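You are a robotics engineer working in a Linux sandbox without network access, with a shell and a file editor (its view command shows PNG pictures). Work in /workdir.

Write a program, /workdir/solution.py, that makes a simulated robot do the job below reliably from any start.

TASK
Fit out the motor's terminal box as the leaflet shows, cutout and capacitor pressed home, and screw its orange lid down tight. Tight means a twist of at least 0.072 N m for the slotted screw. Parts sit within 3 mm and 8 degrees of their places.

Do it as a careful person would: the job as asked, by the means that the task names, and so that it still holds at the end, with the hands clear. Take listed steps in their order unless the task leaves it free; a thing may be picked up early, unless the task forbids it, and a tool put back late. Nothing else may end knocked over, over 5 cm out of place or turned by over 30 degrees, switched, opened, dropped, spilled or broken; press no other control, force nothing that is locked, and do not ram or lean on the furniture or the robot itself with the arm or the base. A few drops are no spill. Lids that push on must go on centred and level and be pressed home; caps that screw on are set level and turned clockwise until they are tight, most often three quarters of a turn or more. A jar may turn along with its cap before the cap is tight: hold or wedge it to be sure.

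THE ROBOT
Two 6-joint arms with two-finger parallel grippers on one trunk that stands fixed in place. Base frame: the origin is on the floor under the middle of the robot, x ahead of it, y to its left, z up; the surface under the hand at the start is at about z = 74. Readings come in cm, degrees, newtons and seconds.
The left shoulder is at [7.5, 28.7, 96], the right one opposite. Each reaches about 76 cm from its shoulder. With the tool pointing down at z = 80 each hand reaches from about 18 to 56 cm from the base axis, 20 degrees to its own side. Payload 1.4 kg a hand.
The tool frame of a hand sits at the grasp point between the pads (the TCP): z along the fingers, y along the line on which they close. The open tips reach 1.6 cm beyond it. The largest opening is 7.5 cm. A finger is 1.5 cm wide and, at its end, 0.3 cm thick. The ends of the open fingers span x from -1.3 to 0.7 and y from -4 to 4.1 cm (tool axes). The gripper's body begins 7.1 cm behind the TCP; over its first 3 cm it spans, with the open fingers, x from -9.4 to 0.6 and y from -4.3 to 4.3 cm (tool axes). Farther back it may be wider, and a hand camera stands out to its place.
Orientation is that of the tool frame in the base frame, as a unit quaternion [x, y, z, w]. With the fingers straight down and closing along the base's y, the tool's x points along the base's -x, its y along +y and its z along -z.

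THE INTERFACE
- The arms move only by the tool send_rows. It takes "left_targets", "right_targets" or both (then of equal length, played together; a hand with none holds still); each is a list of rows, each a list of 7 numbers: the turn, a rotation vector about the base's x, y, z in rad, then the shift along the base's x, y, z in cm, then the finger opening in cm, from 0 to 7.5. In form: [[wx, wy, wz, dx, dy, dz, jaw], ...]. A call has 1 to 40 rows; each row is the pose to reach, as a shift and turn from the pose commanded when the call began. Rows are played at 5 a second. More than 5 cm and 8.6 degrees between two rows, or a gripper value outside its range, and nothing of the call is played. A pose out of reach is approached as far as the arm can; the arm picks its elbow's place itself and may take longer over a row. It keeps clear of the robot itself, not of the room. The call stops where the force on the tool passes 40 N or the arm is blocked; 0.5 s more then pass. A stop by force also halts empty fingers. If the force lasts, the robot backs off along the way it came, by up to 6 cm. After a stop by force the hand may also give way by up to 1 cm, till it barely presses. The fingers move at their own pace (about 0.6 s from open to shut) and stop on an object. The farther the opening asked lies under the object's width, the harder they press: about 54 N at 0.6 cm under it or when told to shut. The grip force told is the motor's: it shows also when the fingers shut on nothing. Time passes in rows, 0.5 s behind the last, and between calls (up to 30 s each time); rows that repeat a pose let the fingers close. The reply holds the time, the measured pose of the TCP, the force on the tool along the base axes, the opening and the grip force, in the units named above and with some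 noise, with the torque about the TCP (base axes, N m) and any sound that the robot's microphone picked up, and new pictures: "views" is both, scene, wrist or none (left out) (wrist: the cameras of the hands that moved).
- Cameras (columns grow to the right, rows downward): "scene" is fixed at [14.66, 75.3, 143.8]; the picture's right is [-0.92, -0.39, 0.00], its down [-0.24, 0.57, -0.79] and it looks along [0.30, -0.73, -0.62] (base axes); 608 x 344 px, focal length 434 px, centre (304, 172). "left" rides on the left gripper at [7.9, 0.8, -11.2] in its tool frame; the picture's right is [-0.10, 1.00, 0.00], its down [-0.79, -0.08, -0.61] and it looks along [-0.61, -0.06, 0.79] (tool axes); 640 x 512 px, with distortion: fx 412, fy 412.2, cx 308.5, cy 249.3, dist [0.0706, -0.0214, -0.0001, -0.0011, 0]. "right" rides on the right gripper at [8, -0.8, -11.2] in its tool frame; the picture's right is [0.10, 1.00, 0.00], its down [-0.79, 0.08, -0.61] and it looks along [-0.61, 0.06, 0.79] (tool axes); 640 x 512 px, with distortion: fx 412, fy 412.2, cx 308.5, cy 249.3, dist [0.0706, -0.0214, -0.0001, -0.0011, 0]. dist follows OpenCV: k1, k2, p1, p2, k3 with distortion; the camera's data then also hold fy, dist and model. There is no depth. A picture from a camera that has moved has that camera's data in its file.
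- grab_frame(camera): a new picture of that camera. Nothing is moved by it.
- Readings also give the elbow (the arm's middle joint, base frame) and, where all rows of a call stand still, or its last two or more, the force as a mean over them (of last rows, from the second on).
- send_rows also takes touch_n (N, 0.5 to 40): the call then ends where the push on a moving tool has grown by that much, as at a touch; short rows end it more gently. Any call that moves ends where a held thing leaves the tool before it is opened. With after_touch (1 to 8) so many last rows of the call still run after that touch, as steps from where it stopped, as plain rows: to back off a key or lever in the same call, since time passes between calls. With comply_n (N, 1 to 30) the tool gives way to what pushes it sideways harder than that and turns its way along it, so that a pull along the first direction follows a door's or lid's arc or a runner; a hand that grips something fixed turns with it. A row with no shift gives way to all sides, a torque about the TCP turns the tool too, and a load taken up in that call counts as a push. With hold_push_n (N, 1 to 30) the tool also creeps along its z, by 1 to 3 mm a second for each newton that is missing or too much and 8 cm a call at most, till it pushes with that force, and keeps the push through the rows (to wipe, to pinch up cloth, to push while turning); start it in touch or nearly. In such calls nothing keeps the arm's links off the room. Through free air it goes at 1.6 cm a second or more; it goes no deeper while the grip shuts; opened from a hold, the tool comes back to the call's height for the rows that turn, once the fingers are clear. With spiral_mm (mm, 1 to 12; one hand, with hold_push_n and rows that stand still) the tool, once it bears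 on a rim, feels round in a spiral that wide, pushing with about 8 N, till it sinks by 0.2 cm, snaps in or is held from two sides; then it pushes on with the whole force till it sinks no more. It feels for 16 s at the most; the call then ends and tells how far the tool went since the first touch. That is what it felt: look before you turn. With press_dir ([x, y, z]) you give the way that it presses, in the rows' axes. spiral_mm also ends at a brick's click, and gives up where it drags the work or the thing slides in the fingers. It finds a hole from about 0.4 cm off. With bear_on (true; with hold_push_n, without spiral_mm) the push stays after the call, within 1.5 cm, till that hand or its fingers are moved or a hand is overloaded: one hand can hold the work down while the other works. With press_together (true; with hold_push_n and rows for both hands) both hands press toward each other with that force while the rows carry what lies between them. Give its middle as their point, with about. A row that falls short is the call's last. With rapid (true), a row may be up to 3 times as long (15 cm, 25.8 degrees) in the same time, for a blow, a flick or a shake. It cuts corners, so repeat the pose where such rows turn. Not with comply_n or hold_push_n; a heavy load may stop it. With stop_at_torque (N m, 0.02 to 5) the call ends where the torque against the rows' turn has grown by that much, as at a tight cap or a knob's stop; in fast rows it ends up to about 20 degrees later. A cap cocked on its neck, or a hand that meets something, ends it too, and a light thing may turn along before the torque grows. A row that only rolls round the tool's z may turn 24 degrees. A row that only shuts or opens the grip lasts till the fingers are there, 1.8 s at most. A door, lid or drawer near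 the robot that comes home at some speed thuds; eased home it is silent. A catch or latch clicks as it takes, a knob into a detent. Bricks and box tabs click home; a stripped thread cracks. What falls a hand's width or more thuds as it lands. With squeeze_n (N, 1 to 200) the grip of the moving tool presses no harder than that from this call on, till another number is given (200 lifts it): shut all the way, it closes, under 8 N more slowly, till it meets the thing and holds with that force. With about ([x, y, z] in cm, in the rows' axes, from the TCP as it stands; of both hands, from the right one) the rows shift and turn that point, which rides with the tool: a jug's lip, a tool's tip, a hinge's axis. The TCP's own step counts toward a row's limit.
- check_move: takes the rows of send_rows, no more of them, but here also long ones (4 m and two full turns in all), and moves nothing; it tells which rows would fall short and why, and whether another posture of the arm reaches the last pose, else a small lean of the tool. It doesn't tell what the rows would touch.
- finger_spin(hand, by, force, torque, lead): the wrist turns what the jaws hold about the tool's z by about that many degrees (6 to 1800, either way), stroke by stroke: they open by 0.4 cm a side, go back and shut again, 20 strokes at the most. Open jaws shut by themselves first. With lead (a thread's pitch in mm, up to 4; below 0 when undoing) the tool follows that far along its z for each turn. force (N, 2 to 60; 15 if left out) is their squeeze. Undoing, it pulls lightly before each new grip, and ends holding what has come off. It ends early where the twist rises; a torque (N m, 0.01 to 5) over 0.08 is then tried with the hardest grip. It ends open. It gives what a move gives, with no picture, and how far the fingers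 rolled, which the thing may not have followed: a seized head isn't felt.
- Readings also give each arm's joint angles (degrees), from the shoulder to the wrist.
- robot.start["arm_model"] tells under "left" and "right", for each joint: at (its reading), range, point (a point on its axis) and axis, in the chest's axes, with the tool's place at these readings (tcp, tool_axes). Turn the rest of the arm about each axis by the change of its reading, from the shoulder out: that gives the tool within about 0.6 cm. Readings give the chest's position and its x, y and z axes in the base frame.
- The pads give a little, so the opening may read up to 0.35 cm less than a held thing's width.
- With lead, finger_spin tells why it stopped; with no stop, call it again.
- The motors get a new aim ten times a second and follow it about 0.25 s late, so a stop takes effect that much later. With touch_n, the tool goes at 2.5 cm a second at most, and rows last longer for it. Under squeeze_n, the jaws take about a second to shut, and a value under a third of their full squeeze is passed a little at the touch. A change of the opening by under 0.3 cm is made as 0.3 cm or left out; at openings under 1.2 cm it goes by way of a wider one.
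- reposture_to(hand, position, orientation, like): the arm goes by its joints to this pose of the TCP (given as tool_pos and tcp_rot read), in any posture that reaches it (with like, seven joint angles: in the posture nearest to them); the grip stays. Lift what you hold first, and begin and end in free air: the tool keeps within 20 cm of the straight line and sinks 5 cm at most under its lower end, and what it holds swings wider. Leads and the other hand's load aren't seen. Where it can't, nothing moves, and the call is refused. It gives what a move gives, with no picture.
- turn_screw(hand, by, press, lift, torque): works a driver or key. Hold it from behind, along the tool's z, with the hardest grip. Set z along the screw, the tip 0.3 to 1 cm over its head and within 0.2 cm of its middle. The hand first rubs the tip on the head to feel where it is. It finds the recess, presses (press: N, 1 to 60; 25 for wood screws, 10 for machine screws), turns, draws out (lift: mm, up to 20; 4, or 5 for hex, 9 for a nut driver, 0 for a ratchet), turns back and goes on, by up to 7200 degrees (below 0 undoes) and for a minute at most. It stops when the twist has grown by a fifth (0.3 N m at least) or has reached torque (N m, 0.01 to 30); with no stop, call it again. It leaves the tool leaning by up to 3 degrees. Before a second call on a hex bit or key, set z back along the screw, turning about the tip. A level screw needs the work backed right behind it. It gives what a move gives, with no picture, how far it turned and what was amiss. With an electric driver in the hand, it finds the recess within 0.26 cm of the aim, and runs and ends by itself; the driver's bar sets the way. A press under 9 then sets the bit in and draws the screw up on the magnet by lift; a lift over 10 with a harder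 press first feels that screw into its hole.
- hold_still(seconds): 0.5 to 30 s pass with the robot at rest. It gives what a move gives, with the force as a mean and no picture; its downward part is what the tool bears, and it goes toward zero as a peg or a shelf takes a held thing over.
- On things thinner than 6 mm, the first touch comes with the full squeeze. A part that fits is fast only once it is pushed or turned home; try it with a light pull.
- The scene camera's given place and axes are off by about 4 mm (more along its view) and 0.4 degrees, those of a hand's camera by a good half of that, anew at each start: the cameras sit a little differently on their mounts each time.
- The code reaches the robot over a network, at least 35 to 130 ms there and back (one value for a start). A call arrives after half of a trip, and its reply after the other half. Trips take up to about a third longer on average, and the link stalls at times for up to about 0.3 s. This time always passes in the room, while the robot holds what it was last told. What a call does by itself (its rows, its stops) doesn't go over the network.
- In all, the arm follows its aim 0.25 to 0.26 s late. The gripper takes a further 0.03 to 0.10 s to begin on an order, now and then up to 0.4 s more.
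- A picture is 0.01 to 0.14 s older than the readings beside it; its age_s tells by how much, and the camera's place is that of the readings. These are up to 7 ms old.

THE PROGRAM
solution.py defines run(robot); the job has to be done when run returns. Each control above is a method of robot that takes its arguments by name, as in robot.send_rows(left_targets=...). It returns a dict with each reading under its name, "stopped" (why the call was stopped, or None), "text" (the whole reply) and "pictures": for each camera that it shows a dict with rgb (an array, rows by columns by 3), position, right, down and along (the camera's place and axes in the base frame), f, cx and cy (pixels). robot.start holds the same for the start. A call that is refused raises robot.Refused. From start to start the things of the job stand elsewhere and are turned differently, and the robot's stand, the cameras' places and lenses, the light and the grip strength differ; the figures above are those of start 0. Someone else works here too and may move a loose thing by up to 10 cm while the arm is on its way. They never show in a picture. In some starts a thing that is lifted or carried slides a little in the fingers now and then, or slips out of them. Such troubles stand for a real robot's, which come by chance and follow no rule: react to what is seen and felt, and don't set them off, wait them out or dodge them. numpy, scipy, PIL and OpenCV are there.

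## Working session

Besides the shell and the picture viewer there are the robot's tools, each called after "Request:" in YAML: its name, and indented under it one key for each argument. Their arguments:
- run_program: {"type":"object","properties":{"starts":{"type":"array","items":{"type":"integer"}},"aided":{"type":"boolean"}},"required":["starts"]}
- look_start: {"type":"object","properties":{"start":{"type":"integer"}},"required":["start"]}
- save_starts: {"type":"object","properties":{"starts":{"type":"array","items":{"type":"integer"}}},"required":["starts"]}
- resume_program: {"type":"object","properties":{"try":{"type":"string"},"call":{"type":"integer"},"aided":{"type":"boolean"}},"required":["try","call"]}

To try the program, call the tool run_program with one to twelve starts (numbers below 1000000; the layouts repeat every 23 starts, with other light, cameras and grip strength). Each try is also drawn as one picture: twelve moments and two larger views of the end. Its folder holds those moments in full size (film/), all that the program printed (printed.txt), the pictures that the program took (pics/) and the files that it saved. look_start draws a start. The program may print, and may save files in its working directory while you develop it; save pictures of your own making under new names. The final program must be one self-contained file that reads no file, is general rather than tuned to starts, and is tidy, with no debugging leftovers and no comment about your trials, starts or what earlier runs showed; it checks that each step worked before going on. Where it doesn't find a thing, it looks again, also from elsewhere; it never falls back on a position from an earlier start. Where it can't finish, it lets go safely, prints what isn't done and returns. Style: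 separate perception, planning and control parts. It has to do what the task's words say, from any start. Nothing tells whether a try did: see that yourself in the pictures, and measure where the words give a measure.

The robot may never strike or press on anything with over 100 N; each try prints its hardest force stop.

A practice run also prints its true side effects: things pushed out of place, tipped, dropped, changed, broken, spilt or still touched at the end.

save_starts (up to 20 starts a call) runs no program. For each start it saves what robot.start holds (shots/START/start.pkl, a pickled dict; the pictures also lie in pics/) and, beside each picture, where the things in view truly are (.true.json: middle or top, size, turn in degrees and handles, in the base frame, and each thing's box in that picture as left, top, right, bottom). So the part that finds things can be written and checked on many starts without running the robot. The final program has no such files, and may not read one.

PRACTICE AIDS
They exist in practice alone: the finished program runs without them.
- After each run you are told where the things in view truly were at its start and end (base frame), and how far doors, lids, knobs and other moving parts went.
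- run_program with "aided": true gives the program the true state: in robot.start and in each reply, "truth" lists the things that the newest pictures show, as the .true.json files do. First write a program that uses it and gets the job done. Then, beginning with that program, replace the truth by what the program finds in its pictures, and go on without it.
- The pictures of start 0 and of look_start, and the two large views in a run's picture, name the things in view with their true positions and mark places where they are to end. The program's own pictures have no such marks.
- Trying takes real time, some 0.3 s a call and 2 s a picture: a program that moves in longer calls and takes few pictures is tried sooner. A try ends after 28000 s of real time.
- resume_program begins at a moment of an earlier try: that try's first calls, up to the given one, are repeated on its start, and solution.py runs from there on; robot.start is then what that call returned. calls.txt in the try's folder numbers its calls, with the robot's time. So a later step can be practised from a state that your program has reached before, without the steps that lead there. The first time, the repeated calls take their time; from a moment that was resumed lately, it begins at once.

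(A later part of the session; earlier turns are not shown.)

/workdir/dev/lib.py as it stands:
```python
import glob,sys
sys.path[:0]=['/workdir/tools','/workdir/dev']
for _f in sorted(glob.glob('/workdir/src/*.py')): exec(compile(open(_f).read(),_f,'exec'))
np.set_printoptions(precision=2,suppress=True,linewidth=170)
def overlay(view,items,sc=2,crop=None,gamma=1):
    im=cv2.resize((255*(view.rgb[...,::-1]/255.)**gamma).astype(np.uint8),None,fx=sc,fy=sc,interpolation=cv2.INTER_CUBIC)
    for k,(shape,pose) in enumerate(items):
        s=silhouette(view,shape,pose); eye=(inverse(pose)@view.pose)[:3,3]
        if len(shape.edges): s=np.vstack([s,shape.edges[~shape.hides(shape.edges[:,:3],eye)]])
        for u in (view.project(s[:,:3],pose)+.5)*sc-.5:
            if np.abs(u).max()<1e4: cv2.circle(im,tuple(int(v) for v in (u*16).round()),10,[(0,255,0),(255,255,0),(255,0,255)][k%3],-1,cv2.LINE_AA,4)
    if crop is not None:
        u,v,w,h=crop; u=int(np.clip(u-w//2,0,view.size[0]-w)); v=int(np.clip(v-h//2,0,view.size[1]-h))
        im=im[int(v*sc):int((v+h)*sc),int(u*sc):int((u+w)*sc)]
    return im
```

```bash
cd /workdir; sed -n 1,300p src/40_planning.py
```

```text
# ======================================================================================
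# Planning: what is in the way, free paths, viewpoints, grasps and regrasps.
# ======================================================================================

FAR, BENCH_SPARE, BENCH_RISE = 4.0, 1.2, 2.5
STROKE_OPENING, STROKE_LIFT = 1.8, 1.5
JOINT_REACH = np.array([40.0, 40.0, 35.0, 22.0, 16.0, 10.0])


class Obstacle:
    """A cuboid whose edges along its z may be rounded, as far as to a cylinder."""

    def __init__(self, pose, half, rounding=0.0):
        self.pose, self.half, self.rounding = pose, np.array(half, float), rounding
        self.extent = np.abs(pose[:3, :3]) @ self.half

    def distance(self, points):
        out = np.abs((points - self.pose[:3, 3]) @ self.pose[:3, :3]) - self.half
        section = out[:, :2] + self.rounding
        side = np.linalg.norm(np.maximum(section, 0), axis=1) + np.minimum(section.max(1), 0) - self.rounding
        return np.hypot(np.maximum(side, 0), np.maximum(out[:, 2], 0)) + np.minimum(np.maximum(side, out[:, 2]), 0)


def bounds(pose, points):
    low, high = np.min(points, 0), np.max(points, 0)
    return Obstacle(pose @ frame(pos=(low + high) / 2), (high - low) / 2)


def part_obstacles(part, pose):
    if part is CAPACITOR:
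        return [Obstacle(pose @ frame(rx(90), (0, -0.2, 0)), (1.5, 1.5, 3.1), 1.5)]
    return [bounds(pose, solid) for solid in part.shape.solids] if part is LID else [bounds(pose, part.shape.points)]


def motor_obstacles(box):
    def barrel(y0, y1, radius):
        return Obstacle(box @ frame(rx(90), (0, (y0 + y1) / 2, -8.3)), (radius, radius, (y1 - y0) / 2), radius)

    things = [barrel(-7, 7, 5.7), barrel(7, 10, 5.0), barrel(-9.6, -7, 3.6), barrel(-11.8, -9, 0.8)]
    things += [bounds(box, MOTOR_FOOT)] + [bounds(box, s) for s in BOX.solids]
    things += [Obstacle(box @ shift(x, y, -1.2), (0.6, 0.6, 1.2), 0.6) for x, y, _ in HOLES]
    things += [bounds(box, cuboid(-0.9, 0.9, -1.1, 1.1, -0.6, 0) + SOCKET)]
    for side in (-1, 1):
        things += [bounds(box, cuboid(x - 0.25, x + 0.25, side, side * 1.8, 0, 2.1) + CLIPS) for x in (-1.65, 1.65)]
    return things


DECK = bounds(np.eye(4), np.vstack([PLATFORM.points - 0.3, PLATFORM.points + 0.3]))
STAND = [DECK, Obstacle(shift(-3, 0, 130), (4, 4, 42), 4), Obstacle(shift(5, 0, 60), (9, 9, 27), 9)]
ARM_RADII = np.array([3.9, 3.3, 4.5, 4, 4, 4.5, 5, 5, 4, 4, 4])


def ball_grid(xs, ys, z, radius):
    return [(x, y, z, radius) for x in xs for y in ys]


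def hand_balls(name, opening):
    """Spheres (x, y, z, radius) in the tool's frame that stand for the fingers, the gripper and its camera."""
    sections, balls = np.vstack([FINGER, FINGER_ROOT[1:]])[::-1], []
    for z in (1.37, 1.0, 0.55, 0.0, -0.7, -1.5, -2.4, -3.5, -4.8, -6.2):
        back, front, thick = (np.interp(z, sections[:, 0], sections[:, k]) for k in (1, 2, 3))
        count = int(np.ceil((front - back - thick) / max(0.45, 0.9 * thick))) + 1
        xs = np.linspace(back + thick / 2, front - thick / 2, count)
        balls += ball_grid(xs, np.array([-1, 1]) * (opening + thick) / 2, z, thick / 2 * (1 if z > -1 else 1.25))
    balls += ball_grid(np.linspace(-8.3, -0.5, 4), np.linspace(-3.3, 3.3, 4), -8.5, 1.9)
    camera = CAMERA_MOUNT[name][:3, 3] - CAMERA_MOUNT[name][:3, 2]
    balls += [(*camera, 2.4), (-4.4, 0, -12.5, 3.7), (-4.4, 0, -16.6, 4.0)]
    return np.array(balls + ball_grid((0.8, 2.8, 4.8), (camera[1] / 2,), -12.0, 1.1))


def carried_balls(part, grip):
    axes = [np.linspace(a, b, int((b - a) / 1.6) + 2) for a, b in zip(part.low, part.high)]
    points = np.stack(np.meshgrid(*axes), -1).reshape(-1, 3)
    return np.c_[apply(grip, points), np.full(len(points), 0.1)]


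def place_balls(arm, postures, balls):
    """Centres and radii of the hand's spheres and then the arm's, for an array of postures."""
    tool, axes, joints = arm.chain(postures)
    shoulder, elbow, pitch, wrist = (joints[:, k] for k in (1, 2, 3, 4))
    links = [wrist + 6.0 * axes[:, 4], wrist + 3.5 * axes[:, 4]]
    links += [pitch + t * (elbow - pitch) for t in (0, 0.2, 0.4, 0.6, 0.8, 1)]
    links += [shoulder + t * (elbow - shoulder) for t in (0.7, 0.45, 0.2)]
    return np.concatenate([apply(tool, balls[:, :3]), np.stack(links, 1)], 1), np.r_[balls[:, 3], ARM_RADII]


def arm_obstacles(arm, posture, opening):
    """An arm at rest, for the other one to keep away from."""
    tool, _, joints = arm.chain(posture)
    things = [bounds(tool, cuboid(-9.4, 1, -3 - opening / 2, 3 + opening / 2, -20, TIP_Z))]
    things += [bounds(tool, cuboid(0, 11, -3, 3, -14.5, -9.5))]
    for a, b in zip(joints[1:4], joints[2:5]):
        turn = Rotation.align_vectors([b - a], [Z])[0].as_matrix()
        things.append(Obstacle(frame(turn, (a + b) / 2), (5.5, 5.5, np.linalg.norm(b - a) / 2 + 5), 5.5))
    return things


class Space:
    """The room in which one arm may move."""

    def __init__(self, arm, obstacles, floor=TABLE_Z):
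        self.arm, self.name, self.obstacles, self.floor = arm, arm.name, STAND + list(obstacles), floor

    def distance(self, points, reach):
        """How far points are from the nearest obstacle, where that is less than reach."""
        gap = np.full(len(points), float(reach))
        low, high = points.min(0) - reach, points.max(0) + reach
        for thing in self.obstacles:
            centre = thing.pose[:3, 3]
            if np.all(centre + thing.extent > low) and np.all(centre - thing.extent < high):
                near = np.flatnonzero(np.abs(points[:, 2] - centre[2]) < thing.extent[2] + reach)
                near = near[np.all(np.abs(points[near, :2] - centre[:2]) < thing.extent[:2] + reach, 1)]
                gap[near] = np.minimum(gap[near], thing.distance(points[near]))
        return gap

    def gaps(self, postures, balls):
        """The clearance of each of the hand's spheres, then of the arm's, for each posture."""
        centres, radii = place_balls(self.arm, postures, balls)
        gap = self.distance(centres.reshape(-1, 3), FAR + 5).reshape(centres.shape[:2])
        gap = np.minimum(gap, centres[..., 2] - self.floor)
        hand = slice(0, len(balls))
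        for own in (centres[:, -1:], centres[:, -2:-1], centres[:, -3:-2], self.arm.base - 2 * Z):
            gap[:, hand] = np.minimum(gap[:, hand], np.linalg.norm(centres[:, hand] - own, axis=2) - 5.5)
        return np.minimum(gap - radii, FAR)[:, :-1]

    def clearance(self, postures, balls):
        return self.gaps(np.atleast_2d(postures), balls).min(1)

    def strain(self, postures):
        """A cost that grows towards the joints' limits and a straight elbow; infinite beyond them."""
        room = self.arm.room(postures)
        bend = np.degrees(postures[..., 2] - JOINT_LOW[2])
        cost = (np.maximum(11 - room, 0) / 6) ** 2 + (np.maximum(26 - bend, 0) / 15) ** 2
        return np.where(room > 3, cost, np.inf)

    def work_cost(self, tools, opening, touch=0.1):
        """The cost of working at these tool poses; only the fingertips may come as close as touch."""
        postures = self.arm.solve(tools)
        cost = self.strain(postures)
        open_ = np.flatnonzero(np.isfinite(cost))
        if len(open_):
            balls = hand_balls(self.name, opening)
            need = np.r_[np.interp(balls[:, 2], (-7, -2, 0.5), (0.6, 0.3, touch)), np.ones(len(ARM_RADII) - 1)]
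            spare = (self.gaps(postures[open_], balls) - need) / (need + 0.3 - touch)
            least = spare.min(1)
            cost[open_] += np.where(least > 0, 1.5 * np.maximum(1 - least, 0) ** 2, np.inf)
        return cost


def resampled(path, step):
    """Postures at even steps along a path, with its two ends."""
    way = np.r_[0, np.cumsum(np.linalg.norm(np.diff(path, axis=0) * JOINT_REACH, axis=1))]
    at = np.linspace(0, way[-1], int(way[-1] / step) + 2)
    return np.stack([np.interp(at, way, angles) for angles in np.transpose(path)], 1)


def between(a, b):
    return resampled([a, b], 1.5)[1:]


class Route:
    """The search for postures from start to goal that keep a margin, except near these two."""

    def __init__(self, space, start, goal, balls, margin, rng):
        self.space, self.balls, self.margin, self.rng = space, balls, margin, rng
        self.ends = np.array([start, goal])
        self.at_ends = space.clearance(self.ends, balls) - 0.15

    def free_count(self, steps):
        """How many of these postures are free before the first that is not."""
        away = np.linalg.norm((steps[:, None] - self.ends) * JOINT_REACH, axis=2)
        need = np.minimum(self.margin, (self.at_ends + 0.06 * self.margin * away).min(1))
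        for begin in range(0, len(steps), 12):
            blocked = self.space.clearance(steps[begin : begin + 12], self.balls) < need[begin : begin + 12]
            if blocked.any():
                return begin + blocked.argmax()
        return len(steps)

    def grow(self, tree, target):
        """Extends a tree of paths towards a posture; returns the share of the way that it got."""
        path = min(tree, key=lambda p: np.linalg.norm((p[-1] - target) * JOINT_REACH))
        steps = between(path[-1], target)
        count = self.free_count(steps)
        if count:
            tree.append(np.vstack([path, steps if count == len(steps) else steps[: count * 2 // 3 + 1]]))
        return count / len(steps)

    def straightened(self, path):
        """A path with as few detours of any joint as random short cuts leave."""
        for _ in range(80):
            i, j = np.sort(np.clip(self.rng.integers(-5, len(path) + 5, 2), 0, len(path) - 1))
            joints = self.rng.random(6) < self.rng.choice([0.3, 0.7, 1.0])
            if j - i > 2 and joints.any():
                cut = resampled(np.where(joints, np.linspace(path[i], path[j], j - i + 1), path[i : j + 1]), 1.5)
                if self.free_count(cut) == len(cut):
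                    path = np.vstack([path[:i], cut, path[j + 1 :]])
        return path

    def find(self, rounds):
        trees = [[end[None]] for end in self.ends]
        if self.grow(trees[0], self.ends[1]) == 1:
            return self.ends
        low, high = self.space.arm.limits()
        low, high = np.minimum(low + 0.07, self.ends.min(0)), np.maximum(high - 0.07, self.ends.max(0))
        for k in range(rounds):
            own, other, spread = trees[k % 2], trees[1 - k % 2], self.rng.choice([0.15, 0.4, 0.9])
            target = np.clip(self.ends[k % 2] + self.rng.normal(0, spread, 6) - (0, spread, 0, 0, 0, 0), low, high)
            if self.grow(own, target) > 0 and self.grow(other, own[-1][-1]) == 1:
                return resampled(self.straightened(np.vstack([trees[0][-1], trees[1][-1][-2::-1]])), 2.8)
        return None


def plan_path(space, start, goal, balls, rng):
    """Postures that lead to a goal, closely spaced near things so that the arm goes slowly there; or None."""
    for margin, rounds in ((3.0, 120), (1.8, 250), (0.9, 400)):
        path = Route(space, start, goal, balls, margin, rng).find(rounds)
        if path is not None:
            legs = [resampled(path[k : k + 2], 1.2)[1:] for k in range(len(path) - 1)]
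            return np.vstack([leg[np.r_[space.clearance(leg, balls)[:-1] < 1.8, True]] for leg in legs])
    return None


Grasps = collections.namedtuple("Grasps", "tool width cost")


@functools.lru_cache(maxsize=None)
def all_grasps(part):
    """All ways to hold a part: the tool's pose in the part's frame, the width and a cost for each."""
    tools, widths, costs = [], [], []
    for rank, (axis, width, centres) in enumerate(part.holds):
        across = unit(np.cross(axis, X if axis[1] else Y))
        for side in (axis, -axis):
            turns = np.array([np.cross(side, across), side, across]).T @ ry(np.arange(0, 360, 5))
            for off_centre, centre in enumerate(centres):
                for shallow, (x, z) in enumerate(part.pads):
                    tools.append(frame(turns, centre - turns @ (x, 0, z)))
                    widths += [width] * len(turns)
                    costs += [0.3 * rank + 0.4 * shallow + 0.6 * (off_centre > 0)] * len(turns)
    return Grasps(np.vstack(tools), np.array(widths), np.array(costs))


def lean_cost(tools):
    """Upright tools are preferred, and those whose camera looks down on the work."""
    lean = np.degrees(np.arccos(np.clip(-tools[..., 2, 2], -1, 1)))
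    sight = np.degrees(np.arccos(np.clip(0.5 * tools[..., 2, 0] - 0.866 * tools[..., 2, 2], -1, 1)))
    return np.where(lean < 66, (lean / 40) ** 2 + (sight / 65) ** 4, np.inf)


class Station:
    """A pose at which a part is taken or left, with the jaws' spare opening and the height to come from."""

    def __init__(self, pose, spare, rise, touch=0.1):
        self.pose, self.spare, self.rise, self.touch = pose, spare, rise, touch

    def rough_costs(self, space, grasps):
        tools = self.pose @ grasps.tool
        cost = lean_cost(tools)
        open_ = np.flatnonzero(np.isfinite(cost))
        cost[open_] += space.strain(space.arm.solve(tools[open_]))
        if DECK.distance(self.pose[None, :3, 3])[0] < 16:
            cameras = (shift(z=self.rise) @ tools @ CAMERA_MOUNT[space.name])[:, :3, 3]
            for share in np.linspace(0.2, 0.9, 8):
                cost[DECK.distance(cameras + share * (self.pose[:3, 3] - cameras)) < 0.6] = np.inf
        return cost

    def costs(self, space, grasps, wanted):
        """The cost of each wanted grasp here, with the straight way up from it."""
        cost = np.where(wanted, self.rough_costs(space, grasps), np.inf)
        for width in np.unique(grasps.width):
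            opening = min(width + self.spare, FULL_OPENING)
            for height, weight in ((0, 1.0), (self.rise, 0.3), (self.rise / 3, 0.0)):
                open_ = np.flatnonzero(np.isfinite(cost) & (grasps.width == width))
                more = space.work_cost(shift(z=height) @ self.pose @ grasps.tool[open_], opening, self.touch)
                cost[open_] += np.where(np.isfinite(more), weight * np.minimum(more, 99), np.inf)
        return cost


def on_bench(part, pose):
    return Station(pose, BENCH_SPARE, BENCH_RISE, -0.05 if part is SCREW else 0.15)


def bench_stops(part, rests, space, clutter, box, count=4):
    """Stations at free places of the bench, in every direction that fits: some that are easy to reach for each
    arm, and some for both."""
    steps, core = np.arange(-38, 39), min(part.radius, part.high[0] + 1.0)
    places = np.array([(x, y, 0) for x in steps for y in steps]) + (*box[:2, 3], TABLE_Z + 0.5)
    places = places[clutter.bare_around(places, max(int(core), 4))]
    room = space.distance(places, 20) - core
    left, right = (np.abs(np.linalg.norm((places - base)[:, :2], axis=1) - 36) for base in ARM_BASE.values())
    merit = np.where(room > 1.0, 3 * np.sqrt(room.clip(0, 10)), -np.inf)
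    ways = [(rest, twin) for rest in rests for twin in ((0, 180) if abs(part.rests[rest][2, 2]) < 0.1 else (0,))]
    poses, body = [], carried_balls(part, np.eye(4))[:, :3]
    for effort in [np.maximum(left, right), left, right] * count:
        if np.isfinite(merit).any():
            place = places[np.argmax(merit - 0.3 * effort)]
            merit[np.linalg.norm(places - place, axis=1) < 6] = -np.inf
            poses += [part.resting(rest, place, yaw) @ frame(rz(twin)) for yaw in range(0, 360, 30) for rest, twin in ways]
    return [on_bench(part, pose) for pose in poses if space.distance(apply(pose, body), 3).min() > 1.3]
```

```bash
cd /workdir; sed -n 301,557p src/40_planning.py; cat src/25_parts.py
```

```text
class Move:
    """One pick and place: by which hand, with which grasp, and whereto. The jaws come with the tool at a pose in
    the part's frame; if that is askew, they turn the part as they shut and it ends with another grip."""

    def __init__(self, hand, tool, width, target, final, cost):
        self.hand, self.tool, self.width, self.target, self.final, self.cost = hand, tool, width, target, final, cost
        self.grip, self.opening, self.askew, self.sink = inverse(tool), min(width + BENCH_SPARE, FULL_OPENING), False, 0.0


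def plan_moves(part, source, goals, stops, spaces, bias=0.0):
    """The cheapest chain of moves from a station to one of the goals, by way of stops on the bench if needed."""
    grasps = all_grasps(part)
    own = np.tile(grasps.cost + 4.0, len(spaces))
    everything = np.ones(len(own), bool)

    def exact(station, wanted):
        return np.concatenate([station.costs(s, grasps, w) for s, w in zip(spaces, np.split(wanted, len(spaces)))])

    def move(column, target, final, cost):
        hand, index = divmod(column, len(grasps.cost))
        return Move(spaces[hand].name, grasps.tool[index], grasps.width[index], target, final, cost)

    take = exact(source, everything) + own + bias
    at_goals = np.array([exact(goal, everything) for goal in goals])
    leave = 2 * at_goals.min(0)
    if not (np.isfinite(take).any() and np.isfinite(leave).any()):
        return None
    column = int(np.argmin(take + leave))
    best = [move(column, goals[at_goals[:, column].argmin()], True, (take + leave)[column])]
    if best[0].cost < take.min() + leave.min() + 4.0:
        return best
    stops = stops()
    table = np.array([np.concatenate([s.rough_costs(space, grasps) for space in spaces]) for s in stops])
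    checked = np.zeros(len(stops), bool)
    for most in (2, 3, 4):
        while len(stops):
            held, rested = [take], []
            for _ in range(most - 1):
                rested.append((held[-1] + table).min(1))
                held.append((rested[-1][:, None] + table).min(0) + own)
            column = int(np.argmin(held[-1] + leave))
            cost = (held[-1] + leave)[column]
            if not cost < best[0].cost:
                break
            moves, used = [move(column, goals[at_goals[:, column].argmin()], True, cost)], []
            for before, at_stop in zip(held[-2::-1], rested[::-1]):
                used.append(int(np.argmin(at_stop + table[:, column])))
                column = int(np.argmin(before + table[used[-1]]))
                moves.insert(0, move(column, stops[used[-1]], False, cost))
            if checked[used].all():
                best = moves
                break
            for row in set(used):
                if not checked[row]:
                    table[row], checked[row] = exact(stops[row], np.isfinite(table[row])), True
        if np.isfinite(best[0].cost):
            return best
    return None


def skewed_pinches(thing, space, width, rng, count=25000):
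    """Random ways to pinch a lying part askew with the fingertips clear of the bench: the tool's poses, the
    grips that the part ends with, and their costs."""
    part, grasps = thing.part, all_grasps(thing.part)
    level = np.flatnonzero((grasps.width == width) & (np.abs((thing.pose @ grasps.tool)[:, 2, 1]) < 0.3))
    if not len(level):
        return (np.zeros((0, 4, 4)),) * 2 + (np.zeros(0),)
    chosen = rng.choice(level, count)
    square, (tilt, yaw) = thing.pose @ grasps.tool[chosen], rng.uniform(-1, 1, (2, count))
    facing, pivot = rz(heading(square[:, :3, 1].T)), apply(square, [Z])[:, 0]
    most = (18, 28) if part is LID else (58, 50)
    turn = rz(most[1] * yaw) @ facing @ ry(most[0] * tilt) @ np.swapaxes(facing, 1, 2)
    tools = frame(turn, pivot) @ frame(pos=-pivot) @ square
    lowest = apply(tools, finger_shape(width).points)[..., 2].min(1)
    back = frame(pos=np.outer(np.maximum(TABLE_Z - lowest, 0) / np.minimum(tools[:, 2, 2], -0.1), Z))
    tools, grips = tools @ back, inverse(grasps.tool[chosen] @ back)
    depth = apply(grips, part.holds[0][2][:1])[:, 0, 2] * (part is not LID)
    cost = grasps.cost[chosen] + 5 * tilt**2 + 5 * yaw**2 + 8 * np.maximum(depth - 1.2, 0) + lean_cost(tools) / 2
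    keep = np.flatnonzero((depth < TIP_Z + 0.1) & np.isfinite(cost))
    cost = cost[keep] + space.strain(space.arm.solve(tools[keep]))
    keep, cost = keep[np.argsort(cost)], np.sort(cost)
    return tools[keep][np.isfinite(cost)], grips[keep][np.isfinite(cost)], cost[np.isfinite(cost)]


def plan_fetch(thing, stops, spaces, rng):
    """A move that brings a part which cannot be gripped squarely to a better place on the bench; or None."""
    options, stops = [], [stop for stop in stops if np.linalg.norm((stop.pose - thing.pose)[:2, 3]) > 5]
    for space, width in itertools.product(spaces, np.unique(all_grasps(thing.part).width)):
        tools, grips, cost = (column[:2500] for column in skewed_pinches(thing, space, width, rng))
        cost = cost + space.work_cost(tools, width, -0.05)
        crowded = Space(space.arm, space.obstacles + part_obstacles(thing.part, thing.pose))
        for opening in np.unique(np.minimum(width + np.array([1.2, 1.8, 2.6]), FULL_OPENING)):
            sink = (opening - width) / 2 * np.abs(tools[:, 2, 1])
            total = cost + opening - width
            for height in (0.3, BENCH_RISE):
                open_ = np.isfinite(total)
                total[open_] += crowded.work_cost(frame(pos=np.outer(sink[open_] + height, Z)) @ tools[open_], opening, 0.25) / 2
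            options += [(total[k], space, tools[k], grips[k], width, opening, sink[k]) for k in np.argsort(total)[:8]]
    for cost, space, tool, grip, width, opening, sink in sorted(options, key=first):
        stop = easiest_stop(stops, space, grip, width) if np.isfinite(cost) else None
        if stop:
            move = Move(space.name, inverse(thing.pose) @ shift(z=sink) @ tool, width, stop, False, cost)
            move.grip, move.opening, move.askew, move.sink = grip, opening, True, sink
            return move
    return None


def easiest_stop(stops, space, grip, width):
    """The station at which a part that is held like this is best set down, upright if possible; or None."""
    grasp = Grasps(inverse(grip)[None], np.array([width]), [0])
    costs = [stop.costs(space, grasp, True)[0] + 3 * (stop.pose[2, 2] < 0.9) for stop in stops]
    return stops[int(np.argmin(costs))] if np.isfinite(costs).any() else None


def any_way_up(stop, part, grip, width):
    """A station near a stop at which an upright tool brings a part down to the bench, however it is held."""
    tool = frame(rz(heading((stop.pose @ inverse(grip))[:3, 1]) - 90) @ DOWN, stop.pose[:3, 3])
    lowest = apply(tool, np.vstack([apply(grip, part.shape.points), finger_shape(width).points]))[:, 2].min()
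    return Station(shift(z=TABLE_Z + 0.2 - lowest) @ tool @ grip, 0.5, stop.rise, -0.2)


def viewpoints(space, target, distances, rng, steepest, judge=None, count=5000, keep=300):
    """Postures from which the hand's camera has a free view of a point, each with a cost; judge may add to
    the costs of the camera's poses."""
    slant, around, spin = steepest * np.sqrt(rng.random(count)), *rng.uniform(0, 360, (2, count))
    camera = rz(around) @ ry(180 - slant) @ rz(spin)
    sight = camera @ unit(Z - 0.27 * Y)
    distance = rng.uniform(*distances, count)
    eyes = target - sight * distance[:, None]
    postures = space.arm.solve(frame(camera, eyes) @ inverse(CAMERA_MOUNT[space.name]))
    cost = space.strain(postures) + (np.degrees(np.arccos(-sight[:, 2])) / steepest) ** 2 + distance / distances[1]
    cost += judge(frame(camera, eyes)) if judge else 0
    keep = np.argsort(cost)[: min(keep, np.isfinite(cost).sum())]
    if not len(keep):
        return postures[:0], cost[:0]
    postures, cost, eyes = postures[keep], cost[keep], eyes[keep]
    way = target + (eyes - target)[:, None] * np.linspace(0.2, 1, 12)[:, None]
    in_sight = space.distance(way.reshape(-1, 3), 2).reshape(len(eyes), -1).min(1) > 1.2
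    good = in_sight & (space.clearance(postures, hand_balls(space.name, FULL_OPENING)) > 2.5)
    return postures[good], cost[good]


def spread_out(postures, cost, count, used=()):
    """Some of the postures, as unlike each other and the used ones as can be had cheaply."""
    chosen = list(used)
    for _ in range(min(count, len(postures))):
        apart = np.linalg.norm(postures[:, None] - np.array(chosen), axis=2).min(1) if chosen else 0
        chosen.append(postures[np.argmax(apart - 0.25 * cost)])
    return chosen[len(used) :]


def tour(postures, start):
    left = list(postures)
    while left:
        start = left.pop(int(np.argmin(np.linalg.norm((np.array(left) - start) * JOINT_REACH, axis=1))))
        yield start


def in_sight(view, camera, points, box):
    """Which points on the bench a camera with this view's lens would show clearly."""
    local, eye = apply(inverse(camera), points), camera[:3, 3]
    distance = np.linalg.norm(local, axis=1)
    clear = (local[:, 2] > 1) & (distance < 55) & (eye[2] - points[:, 2] > 0.55 * distance)
    clear &= view.sees(view.lens(local), 20)
    into_box = inverse(box)
    clear[clear] = ~PLATFORM.hides(points[clear], eye, -1.5)
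    clear[clear] = ~MOTOR.hides(apply(into_box, points[clear]), apply(into_box, [eye])[0], -1.5)
    return clear


def plan_sweep(spaces, lenses, views, points, box, rng, times=2, most=16):
    """Postures for each arm from which, together with the views so far, the points are all seen often enough."""
    wanted = np.full(len(points), times) - sum(in_sight(view, view.pose, points, box).astype(int) for view in views)
    options = []
    for space in spaces:
        postures = np.radians(rng.uniform((-110, -45, 40, 0, -50, -110), (110, 55, 130, 85, 50, 110), (2500, 6)))
        postures = postures[space.strain(postures) < 1]
        postures = postures[space.clearance(postures, hand_balls(space.name, FULL_OPENING)) > 2.5][:350]
        cameras = space.arm.forward(postures) @ CAMERA_MOUNT[space.name]
        options += [(space.name, q, in_sight(lenses[space.name], c, points, box)) for q, c in zip(postures, cameras)]
    chosen = {space.name: [] for space in spaces}
    for _ in range(most):
        gains = np.array([seen for _, _, seen in options]) @ np.maximum(wanted, 0) ** 2
        if gains.max() < 6:
            break
        name, posture, seen = options.pop(int(gains.argmax()))
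        chosen[name].append(posture)
        wanted = wanted - seen
    return chosen


def fingertips(tilt):
    """The pose of a leaning tool whose fingertips rest on the origin, with their pads' lowest part above it."""
    rot = DOWN @ ry(tilt)
    corners = np.array([(x, 0, z) for z, *edges, _ in FINGER[:2] for x in edges]) @ rot.T
    along = np.interp(tilt, (-45, -20, -8, 0, 8, 20, 43), (0.57, 0.4, 0.2, 0, -0.3, -0.5, -0.8))
    pad = rot @ (along, 0, np.interp(tilt, (20, 43), (TIP_Z, 1.2)))
    return frame(rot, (-pad[0], 0, -corners[:, 2].min()))


def plan_press(spaces, top, newtons, opening, yaws):
    """The arm and the tool's pose for pressing on a pose's origin; None if there is none. At a yaw of zero the
    fingers close along the pose's y."""
    tools = top @ np.array([frame(rz(yaw)) @ fingertips(tilt) for yaw in yaws for tilt in range(-40, 31, 5)])
    point, options = top[:3, 3], []
    for space in spaces:
        postures = space.arm.solve(tools)
        give = space.arm.give(postures, point, newtons)
        cost = lean_cost(tools) + space.strain(postures + give) + 3 * np.linalg.norm(give, axis=1)
        for height in (0.3, 3.0):
            cost += space.work_cost(shift(z=height) @ tools, opening)
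        options.append((cost.min(), space.name, tools[cost.argmin()]))
    cost, name, tool = min(options, key=first)
    return (name, tool) if np.isfinite(cost) else None


def plan_strokes(spaces, hole):
    """The arm and the tool's poses for the longest clockwise turn of a screw's head; None if it is too short."""
    yaws, options = np.arange(720, 0, -5), [(10, None)]
    for space in spaces:
        for tilt in range(-70, 46, 5):
            tools = frame(rz(yaws), hole) @ fingertips(tilt)
            cost = sum(space.work_cost(shift(z=z) @ tools[:72], STROKE_OPENING, 0.1) for z in (0.3, STROKE_LIFT))
            smooth = np.abs(np.diff(space.arm.solve(tools), axis=0, prepend=0)).max(1) < 0.3
            runs, count = ndimage.label(np.tile(np.isfinite(cost), 2) & smooth)
            for run in (np.flatnonzero(runs == k + 1)[:40] for k in range(count)):
                merit = 5 * (len(run) - 1) / (1 + 0.02 * cost[run % 72].mean() + 0.1 * (tilt > 0) + 0.03 * max(-45 - tilt, 0))
                options.append((merit, (space.name, tools[run])))
    return max(options, key=first)[1]


class Doubt:
    """Guesses at how far a held part truly is from where the pictures put it, which is least sure along the line
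    of sight. Each touch-down that is stopped makes some of them less likely."""

    def __init__(self, sight, spread, rng, count=4000):
        self.errors = spread * (rng.normal(0, 0.04, (count, 3)) + 0.11 * rng.standard_t(3, (count, 1)) * sight)
        self.weights = np.full(count, 1 / count)

    def stopped_at(self, offset, ledges):
        truly = offset + self.errors
        aside = np.linalg.norm(truly[:, :2], axis=1)
        chance = 0.004 + 0.08 * ((truly[:, 2] < max(ledges)) & (aside < 0.2))
        for height, (inner, outer) in ledges.items():
            over = (0.15 + ramp(aside - inner, -0.045, 0.045)) * (1 - ramp(aside - outer, 0, 0.1))
            chance += over * np.exp(-0.5 * ((truly[:, 2] - height) / 0.06) ** 2)
        self.weights *= chance
        self.weights /= self.weights.sum()

    def aim(self, rng):
        """The seeming offset at which the part most likely is right over its seat."""
        tried = self.errors[rng.choice(len(self.errors), 150, p=self.weights)]
        near = np.exp(-np.sum((tried[:, None, :2] - self.errors[:, :2]) ** 2, 2) / (2 * 0.06**2)) * self.weights
        best = near[near.sum(1).argmax()]
        return -best @ self.errors / best.sum()


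# ======================================================================================
# The parts: how they rest, how they are held and where they belong in the box's frame.
# ======================================================================================

FLAT_RESTS = [np.eye(3), ry(90), rx(90), rx(180)]


class Part:
    """A hold is (closing axis, width, points of the part that may lie between the pads); a mark is
    (point, normal, colour); areas bound the part's size in a picture, in square cm."""

    def __init__(self, name, shape, areas, marks, rests, holds, pads, seat, turns=(0, 180), feet=0.0):
        self.name, self.shape, self.areas, self.marks, self.holds, self.pads = name, shape, areas, marks, holds, pads
        self.rests = [frame(r, (0, 0, TABLE_Z + feet - (shape.points @ r[2]).min())) for r in rests]
        self.seats = [frame(rz(turn), seat) for turn in turns]
        self.low, self.high = shape.points.min(0), shape.points.max(0)
        self.radius = np.linalg.norm(self.high - self.low) / 2

    def resting(self, rest, place, yaw):
        return frame(rz(yaw), (place[0], place[1], 0)) @ self.rests[rest]

    def yaw_range(self, rest):
        """After how many degrees about the vertical the resting part looks the same."""
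        return 180 if len(self.seats) > 1 and abs(self.rests[rest][2, 2]) > 0.9 else 360


def face_marks(half, top, others, places):
    """Marks on the six faces of a brick; those along its y have several."""
    marks = [(side * half[1] * Y, side * Y, others) for side in (-1, 1)]
    for normal, colour in ((Z, top), (-Z, others), (X, others), (-X, others)):
        marks += [(normal * half + y * Y, normal, colour) for y in places]
    return marks


def cutout_marks():
    pins = [((0, y, -1.08) + 0.17 * normal, normal, "brass") for y in (-0.5, 0.5) for normal in (X, -X, Y, -Y, -Z)]
    return face_marks((0.8, 1.0, 0.65), "white", "black", (-0.4, 0, 0.4)) + pins


def capacitor_marks():
    marks = [(1.5 * ry(turn) @ Z + y * Y, ry(turn) @ Z, "white") for turn in (-60, 0, 60) for y in (-2, 2)]
    for side, colour in ((-1, "black"), (1, "white")):
        marks += [((x, 2.9 * side, z), side * Y, colour) for x in (-0.15, 0.15) for z in (-0.6, -0.3, 0)]
    return marks


SMALL_PADS = [(-0.15, 0.75), (0.0, 1.05), (0.1, 1.3)]
BLOCK = Part("terminal block", block_shape(), (3, 14), face_marks((0.8, 1.9, 0.75), "brass", "white", (-1.5, 0, 1.5)),
             FLAT_RESTS, [(Y, 3.8, [(0, 0, 0)]), (X, 1.6, [(0, 0, 0)]), (Z, 1.5, [(0, 0, 0)])],
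             SMALL_PADS, PEGS + (0, 0, 0.75))
CUTOUT = Part("thermal cutout", cutout_shape(), (1.6, 8), cutout_marks(),
              FLAT_RESTS + [ry(37)], [(Y, 2.0, [0.1 * Z, -0.2 * Z]), (X, 1.6, [0.1 * Z, -0.2 * Z])],
              SMALL_PADS, SOCKET + (0, 0, 0.65))
CAPACITOR = Part("capacitor", capacitor_shape(), (7, 30), capacitor_marks(),
                 [np.eye(3)], [(ry(roll) @ X, 2.9, [0 * Y, -0.4 * Y, 0.4 * Y]) for roll in (0, -12, 12, -24, 24, -36, 36)],
                 [(-0.25, 0.85), (-0.2, 1.05)], CLIPS + (0, 0.24, 1.48), turns=(0,), feet=-0.08)
GROMMET = Part("grommet", grommet_shape(), (1.6, 8), face_marks((0.71, 0.7, 0.94), "black", "black", (-0.3, 0, 0.3)),
               FLAT_RESTS, [(Y, 1.4, [(0, 0, 0.1)]), (X, 2.1, [(0, 0, 0.1)])],
               SMALL_PADS, (0, BOX_WALL / 2 - BOX_Y, -0.96))
LID = Part("lid", lid_shape(), (35, 260), [],
           [np.eye(3)], [(X, 2 * HOOD_X, [(0, y, 1.9) for y in (0, -1.5, 1.5)])],
           [(-0.3, 0.5), (0.0, 1.0)], (0, 0, 0), feet=LID_LIP)
SCREW = Part("screw", screw_shape(), (0.25, 2.2), [],
             [ry(79.5)], [(Y, 0.88, [HEAD_HEIGHT / 2 * Z]), (ry(10.5) @ Z, 1.8, [-0.56 * Z])],
             [(-0.1, 1.25), (0.15, 1.25)], (0, 0, 0), turns=range(0, 360, 10))
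FITTINGS = (BLOCK, CUTOUT, CAPACITOR, GROMMET)
PARTS = FITTINGS + (LID, SCREW)
CLOSED_BOX = Shape(LID.shape.solids + WALLS.solids, [LID.shape.edges, rectangle(0, 0, 0.0, 5.215, 6.415, 0.3)], 0.3)


class Seating:
    """How a part goes in. By heights above its seat: where it is stopped (each with the least and the greatest
    miss that ends there), below which it is surely in, down to where a trial is commanded, from where it is
    lowered, and down to where the fingers have room. Then the push that it gets while held (N), whether it has to
    snap home, and how exactly it has to be set along the box's y, where nothing guides it."""

    def __init__(self, ledges, inside, trial, above, release=0.0, push=3.0, snaps=False, slack=np.inf):
        self.ledges, self.inside, self.trial, self.above, self.release = ledges, inside, trial, above, release
        self.push, self.snaps, self.slack = push, snaps, slack


ANY_MISS = (0.075, np.inf)
SCREW_LEDGES = {SHANK_LENGTH: (0.19, np.inf), SHANK_LENGTH - LID_PLATE: (0.1, 0.25)}
SEATINGS = {
    BLOCK: Seating({1.1: ANY_MISS}, 0.5, 0.45, 3.2, push=6),
    CUTOUT: Seating({0.6: ANY_MISS}, 0.33, -0.05, 3.1, push=18, snaps=True),
    CAPACITOR: Seating({1.6: ANY_MISS}, 1.2, 0.75, 3.0, release=0.8, push=0, snaps=True, slack=0.1),
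    GROMMET: Seating({1.9: ANY_MISS, 1.6: ANY_MISS}, 1.25, 0.95, 3.0, push=9),
    LID: Seating({LID_LIP: ANY_MISS}, 0.2, -0.3, 3.0, slack=0.06),
    SCREW: Seating(SCREW_LEDGES, 0.84, 0.6, 3.0, release=0.7, push=0),
}
LID_PLAY, SCREW_STANDS, SCREW_SEATED, THREAD_PITCH = 0.12, 0.56, 0.05, 0.08
SCREW_TURN = 360 * (SCREW_STANDS - SCREW_SEATED) / THREAD_PITCH
```

```bash
cd /workdir; cat dev/plantest.py dev/harness.py; ls shots | head -50 | tr '\n' ' '; ls shots/8 shots/8/pics
```

```text
from harness import *
lean=lambda P:int(np.degrees(np.arccos(-P[2,2]))*(1 if P[2,0]>0 else -1))
def describe(th,mv):
    T=th.pose@mv.tool; s=f"{mv.hand[0]}{'' if mv.final else '*'}{lean(T)} c{mv.cost:.0f}"
    if mv.askew:
        y0=(th.pose@inverse(mv.grip))[:3,1]; s+=f' ASKEW tilt{np.degrees(np.arcsin(T[2,1])):.0f} yaw{wrap(heading(T[:3,1])-heading(y0)):.0f} o{mv.opening:.1f} z{apply(mv.grip,th.part.holds[0][2][:1])[0,2]:.2f}'
    return s
if __name__=='__main__':
  for s in eval(sys.argv[1]):
    c=surveyed(s); c.__class__=Job; c.clutter.rebuild(); out=[]; t0=time.time(); H=[frame(pos=h+LID_PLATE*Z) for h in HOLES]; holes=list(H)
    for th in sorted(c.loose,key=lambda t:PARTS.index(t.part)):
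        part=th.part; seats=[h@t for h in holes for t in SCREW.seats] if part is SCREW else part.seats; tag=part.name.split()[-1][:3]
        mv=c.plan(th,c.goals(part,seats))
        if mv is None: out.append(tag+f':NONE{th.pose[:2,3].round()}')
        elif mv.askew or mv.cost>19 or part is SCREW: out.append(f"{tag}:"+describe(th,mv))
        c.loose.remove(th)
        if part is SCREW: holes.pop(0)
        else: c.placed.append((part,part.seats[0]))
        if part in (CUTOUT,CAPACITOR):
            opening, sunk = (1.4, 0.25) if part is CAPACITOR else (0.0, 0.0)
            top = part.seats[0][:3, 3] + (part.high - sunk) * Z; pl=c.placed.pop()
            if plan_press([c.space(h) for h in c.usable], c.box @ shift(*top), HARDEST_PRESS, opening,[y for y in range(0,360,10) if not opening or abs(wrap(y-90,180))<=30]) is None: out.append(tag+':NOPRESS')
            c.placed.append(pl)
            if part is CAPACITOR and plan_press([c.space(h) for h in c.usable], c.box @ shift(*part.seats[0][:3,3]+.7*Z),0,7.5,(0,180)) is None: out.append('NOCENTRE')
    st=[plan_strokes([c.space(h) for h in c.usable],(c.box@h)[:3,3]) for h in H]
    print(s,f'{time.time()-t0:.0f}s',' | '.join(out),'strokes',[p and f'{p[0][0]}{5*len(p[1])-5}/{lean(p[1][0])}' for p in st],flush=True)
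import lib, pickle, io, os, time, json
from lib import *
class Spy:
    """wraps the robot: counts calls, logs replies, keeps the truth"""
    def __init__(s,robot,n=0):
        s.r=robot; s.start=robot.start; s.n=n; s.log=[]; s.Refused=robot.Refused; s.truth=robot.start.get('truth'); s.t=robot.start.get('time',0); s.last=robot.start; s.tag=''; s.all={}
    def __getattr__(s,k):
        f=getattr(s.r,k)
        def call(**kw):
            r=f(**kw); s.n+=1
            if r.get('pictures') and 'truth' in r: s.truth=r['truth']; s.all.update({(t['name'],tuple(np.round(t['centre']))):t for t in s.truth})
            s.t=r.get('time',s.t); s.last=r
            extra=note(r)
            if extra and k!='grab_frame': print(f'  [{s.n} t={s.t}] {extra[:260]}')
            q={a:b for a,b in r.items() if a not in ('pictures','truth')}
            s.log.append((s.n,k,kw,q,s.tag))
            return r
        return call
    def save(s): pickle.dump(s.log,open('spy.pkl','wb'))
    def true(s,name): return [t for t in s.truth or [] if name in t['name']]
def note(r):
    return ' | '.join(l for l in r['text'].split('\n') if l.strip() and not any(l.startswith(p) for p in ('time:','left_','right_','chest','stops so far','left joints','right joints')))
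BYNAME={p.name:p for p in PARTS}
class P(pickle.Pickler):
    def persistent_id(s,o): return 'robot' if isinstance(o,Spy) else o.name if isinstance(o,Part) else None
def dump(obj,spy,name):
    with open(f'{name}.ck','wb') as f: P(f).dump((spy.n,obj))
    print(f'CHECKPOINT {name} call {spy.n} t={spy.t}')
def load(path,spy):
    class U(pickle.Unpickler):
        def persistent_load(s,i): return spy if i=='robot' else BYNAME[i]
    n,obj=U(open(path,'rb')).load()
    if spy: spy.n=n
    cl=getattr(obj,'clutter',None)
    if cl is not None and 'known' in cl.__dict__: cl.explained={MOTOR: cl.__dict__.pop('known')}
    return obj
def spylog(run):
    L=pickle.load(open(f'/workdir/runs/{run}/spy.pkl','rb'))
    for e in L:
        for p in e[3].get('pictures',{}).values(): p['rgb']=cv2.imdecode(p['rgb'],1)
    return L
def save_overlay(name,view,items,centre=None,size=200,sc=3):
    crop=None if centre is None else (*view.project(np.array([centre]))[0],size,size)
    cv2.imwrite(f'{name}.jpg',overlay(view,items,sc if crop else 1,crop,.65))
def true_box(spy):
    m=spy.true('motor')[0]; return frame(rz(m['yaw']+90),[*m['centre'][:2],88.6])@shift(0,.9,0)
def resume(robot,path):
    spy=Spy(robot); c=load(path,spy)
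    for h in c.hands.values(): h.take(spy.start)
    return spy,c
def checkpoints():
    import glob,re
    out=[]
    for p in sorted(glob.glob('/workdir/runs/*/printed.txt')+glob.glob('/workdir/runs/*/log.txt'),reverse=True):
        if int(p.split('/')[-2][:3])>=53:
            for name,n,t in re.findall(r'CHECKPOINT (\S+) call (\d+) t=([\d.]+)',open(p).read()):
                if os.path.exists(os.path.dirname(p)+'/'+name+'.ck'): out.append((p.split('/')[-2],name,int(n),float(t)))
    return out
def surveyed(n):
    r=[c for c in checkpoints() if c[0].endswith(f'_start{n}') and c[1]=='survey'][0]; return load(f'/workdir/runs/{r[0]}/survey.ck',None)
def matching(robot):
    for r,name,n,t in sorted(checkpoints(),key=lambda c:abs(c[3]-robot.start['time']))[:6]:
        c=load(f'/workdir/runs/{r}/{name}.ck',None)
        if all(np.allclose(h.reply[k+'_tool_pos'],robot.start[k+'_tool_pos'],atol=.4) for k,h in c.hands.items()): return f'/workdir/runs/{r}/{name}.ck'
SHAPES={'BOX':BOX,'CLOSED':CLOSED_BOX,'WALLS':WALLS,'HEAD':HEAD,**{p.name+' shape':p.shape for p in PARTS}}
class Light(pickle.Pickler):
    def persistent_id(s,o):
        if isinstance(o,Part): return ('part',o.name)
        if isinstance(o,Shape): return next((('shape',k) for k,v in SHAPES.items() if v is o),None)
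        if isinstance(o,View) and hasattr(o,'call'): return ('view',{k:v for k,v in o.__dict__.items() if k not in('rgb','blind')})
@functools.lru_cache(None)
def pic_files(run):
    calls=[int(l.split()[0]) for l in open(f'/workdir/runs/{run}/calls.txt') if 'grab_frame' in l]
    files=sorted((p for p in glob.glob(f'/workdir/runs/{run}/pics/*.png') if not os.path.basename(p).startswith('000')),key=lambda p:int(os.path.basename(p).split('_')[0]))
    return dict(zip(calls[::-1],files[::-1]))
def rebuild_view(run,d):
    v=View.__new__(View); v.__dict__.update(d); v.rgb=cv2.imread(pic_files(run)[v.call])[...,::-1].copy()
    v.blind=v.paint(finger_shape(v.opening,np.vstack([FINGER,FINGER_ROOT[1:]])),v.tool,3); v.blind[BODY_ROW:]=True
    return v
def records(run,name,calls=None):
    """(call, args, truth) of the recorded perception calls"""
    class U(pickle.Unpickler):
        def persistent_load(s,i): return BYNAME[i[1]] if i[0]=='part' else SHAPES[i[1]] if i[0]=='shape' else rebuild_view(run,i[1])
    with open(f'/workdir/runs/{run}/records.pkl','rb') as f:
        while True:
            try: k,n,blob=pickle.load(f)
            except EOFError: return
            if k==name and (calls is None or n in calls): yield (n,*U(io.BytesIO(blob)).load())
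def view_at(run,n,c,opening=7.5):
    p=pic_files(run)[n][:-3]+'json'; d=json.load(open(p)); d['rgb']=cv2.imread(p[:-4]+'png')[...,::-1]
    h=c.hands['left' if 'left' in p else 'right']; v=View(d); v.read=h.told.solve(v.pose@inverse(CAMERA_MOUNT[h.name])); v.hand,v.opening=h.name,opening
    return h.place(v)
0 1 10 1000 1001 11 12 13 14 15 16 17 18 19 2 20 21 22 3 4 5 50002 6 7 777003 8 9 shots/8:
pics
start.pkl

shots/8/pics:
000_left.json
000_left.png
000_left.true.json
000_right.json
000_right.png
000_right.true.json
000_scene.json
000_scene.png
000_scene.true.json
```

```bash
cd /workdir; sed -n 95,192p src/10_geometry.py; grep -n "FINGER\b\|FINGER_ROOT\|PLATFORM\|TIP_Z =\|MOTOR_FOOT" src/20_shapes.py | head -20
```

```text
def wrap(degrees, period=360.0):
    return (degrees + period / 2) % period - period / 2


def unit(vector):
    return vector / (np.linalg.norm(vector, axis=-1, keepdims=True) + 1e-12)


def first(items):
    return items[0]


def nearest_rotation(matrix):
    u, _, vt = np.linalg.svd(matrix)
    return u @ vt


# ======================================================================================
# Kinematics of an arm. Joints: base turn, shoulder, elbow, wrist pitch, wrist yaw, roll.
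# ======================================================================================

ARM_BASE = {"left": np.array([6.0, 30.0, 96.0]), "right": np.array([6.0, -30.0, 96.0])}
SHOULDER_OUT, UPPER_ARM, WRIST_LINK = 2.0, 26.4, 7.41
FOREARM = np.array([-6.0, 0.0, 24.5])
WRIST_TO_TCP = np.array([4.4, 0.0, 16.62])
JOINT_LOW = np.radians([-145.0, -80.0, 24.0, -88.0, -88.0, -118.0])
JOINT_HIGH = np.radians([145.0, 118.0, 175.0, 88.0, 88.0, 118.0])
JOINT_STIFFNESS = np.array([80.0, 80.0, 80.0, 10.0, 10.0, 10.0])
LINK_WEIGHTS, UNSEEN_GIVE = (14.0, 10.0, 8.5, 8.0), 0.065


class Arm:
    """An arm's model: the readings' own, or one corrected by a shift of the base and offsets of the joints."""

    def __init__(self, name, base_shift=np.zeros(3), offsets=np.zeros(6)):
        self.name, self.base, self.offsets = name, ARM_BASE[name] + base_shift, offsets

    def chain(self, q):
        """The tool's pose, the joints' axes and a point on each, for one or many postures."""
        q = np.asarray(q, float)
        base = axis_turn(2, q[..., 0])
        shoulder = self.base + base[..., :, 0] * SHOULDER_OUT
        elbow = shoulder + (base @ axis_turn(1, q[..., 1]))[..., :, 2] * UPPER_ARM
        pitch_joint = elbow + base @ axis_turn(1, q[..., 1] + q[..., 2]) @ FOREARM
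        pitched = base @ axis_turn(1, q[..., 1] + q[..., 2] + q[..., 3] - np.pi)
        wrist = pitch_joint - pitched[..., :, 2] * WRIST_LINK
        yawed = pitched @ axis_turn(0, q[..., 4])
        rot = yawed @ axis_turn(2, q[..., 5]) @ DOWN
        side = base[..., :, 1]
        axes = np.stack([base[..., :, 2], side, side, side, pitched[..., :, 0], yawed[..., :, 2]], -2)
        points = np.stack([self.base + 0 * wrist, shoulder, elbow, pitch_joint, wrist, wrist], -2)
        return frame(rot, wrist + rot @ WRIST_TO_TCP), axes, points

    def forward(self, q):
        return self.chain(q)[0]

    def jacobian(self, q):
        """Rows: the tool's turn (rad), then the TCP's shift (cm), for each joint."""
        tool, axes, points = self.chain(q)
        return np.vstack([axes.T, np.cross(axes, tool[:3, 3] - points).T])

    def give(self, q, point, newtons):
        """How far the joints give when a point of the tool pushes down with this force."""
        _, axes, points = self.chain(q)
        return -newtons * np.cross(axes, point - points)[..., 2] / 100 / JOINT_STIFFNESS

    def error(self, q):
        """The true joint angles less those read: the offsets, and the links' sag under their own weight."""
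        tool, _, points = self.chain(q)
        centres = [*(points[1:4] + points[2:5]) / 2, apply(tool, [(-3.5, 0, -11)])[0]]
        sags = [self.give(q, c, w) * (np.arange(6) < n) for c, w, n in zip(centres, LINK_WEIGHTS, (2, 3, 4, 6))]
        return self.offsets + UNSEEN_GIVE * sum(sags)

    def solve(self, tool):
        """Elbow-up joint angles for one or many tool poses; the elbow is straight where out of reach."""
        rot = tool[..., :3, :3]
        wrist = tool[..., :3, 3] - rot @ WRIST_TO_TCP - self.base
        turn = np.arctan2(wrist[..., 1], wrist[..., 0])
        local = axis_turn(2, -turn) @ rot @ DOWN
        pitch = np.arctan2(local[..., 0, 2], local[..., 2, 2])
        out = np.hypot(wrist[..., 0], wrist[..., 1]) - SHOULDER_OUT + WRIST_LINK * np.sin(pitch)
        up = wrist[..., 2] + WRIST_LINK * np.cos(pitch)
        fore = np.linalg.norm(FOREARM)
        bend = np.arccos(np.clip((out**2 + up**2 - UPPER_ARM**2 - fore**2) / (2 * UPPER_ARM * fore), -1, 1))
        shoulder = np.arctan2(out, up) - np.arctan2(fore * np.sin(bend), UPPER_ARM + fore * np.cos(bend))
        elbow = bend + np.arctan2(-FOREARM[0], FOREARM[2])
        yaw = -np.arcsin(np.clip(local[..., 1, 2], -1, 1))
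        roll = np.arctan2(local[..., 1, 0], local[..., 1, 1])
        return np.stack([turn, shoulder, elbow, pitch + np.pi - shoulder - elbow, yaw, roll], -1)

    def limits(self):
        return JOINT_LOW + np.maximum(self.offsets, 0), JOINT_HIGH + np.minimum(self.offsets, 0)

    def room(self, q):
        """Degrees left to the nearest joint limit; negative where the posture is impossible."""
        low, high = self.limits()
        return np.degrees(np.minimum(q - low, high - q).min(-1))
110:MOTOR_FOOT = cuboid(-6.5, 6.5, -5.5, 5.5, -14.6, -13.8)
116:    return Shape([barrel, shaft, cuboid(-BOX_X, BOX_X, -BOX_Y, BOX_Y, -4, 0), MOTOR_FOOT])
121:PLATFORM = Shape([cuboid(-8, 16.3, -42, 42, 79.0, 86.8)])
124:FINGER = np.array([(1.5, -0.52, 0.57, 0.25), (0.1, -1.85, 0.6, 0.49), (-1.3, -3.06, 0.6, 0.75), (-5.0, -5.7, 0.6, 2.3)])
125:FINGER_ROOT = np.array([FINGER[-1], (-7.1, -9.2, 0.7, 2.7)])
126:TIP_Z, FULL_OPENING = FINGER[0, 0], 7.5
134:def finger_shape(opening, sections=FINGER):
```

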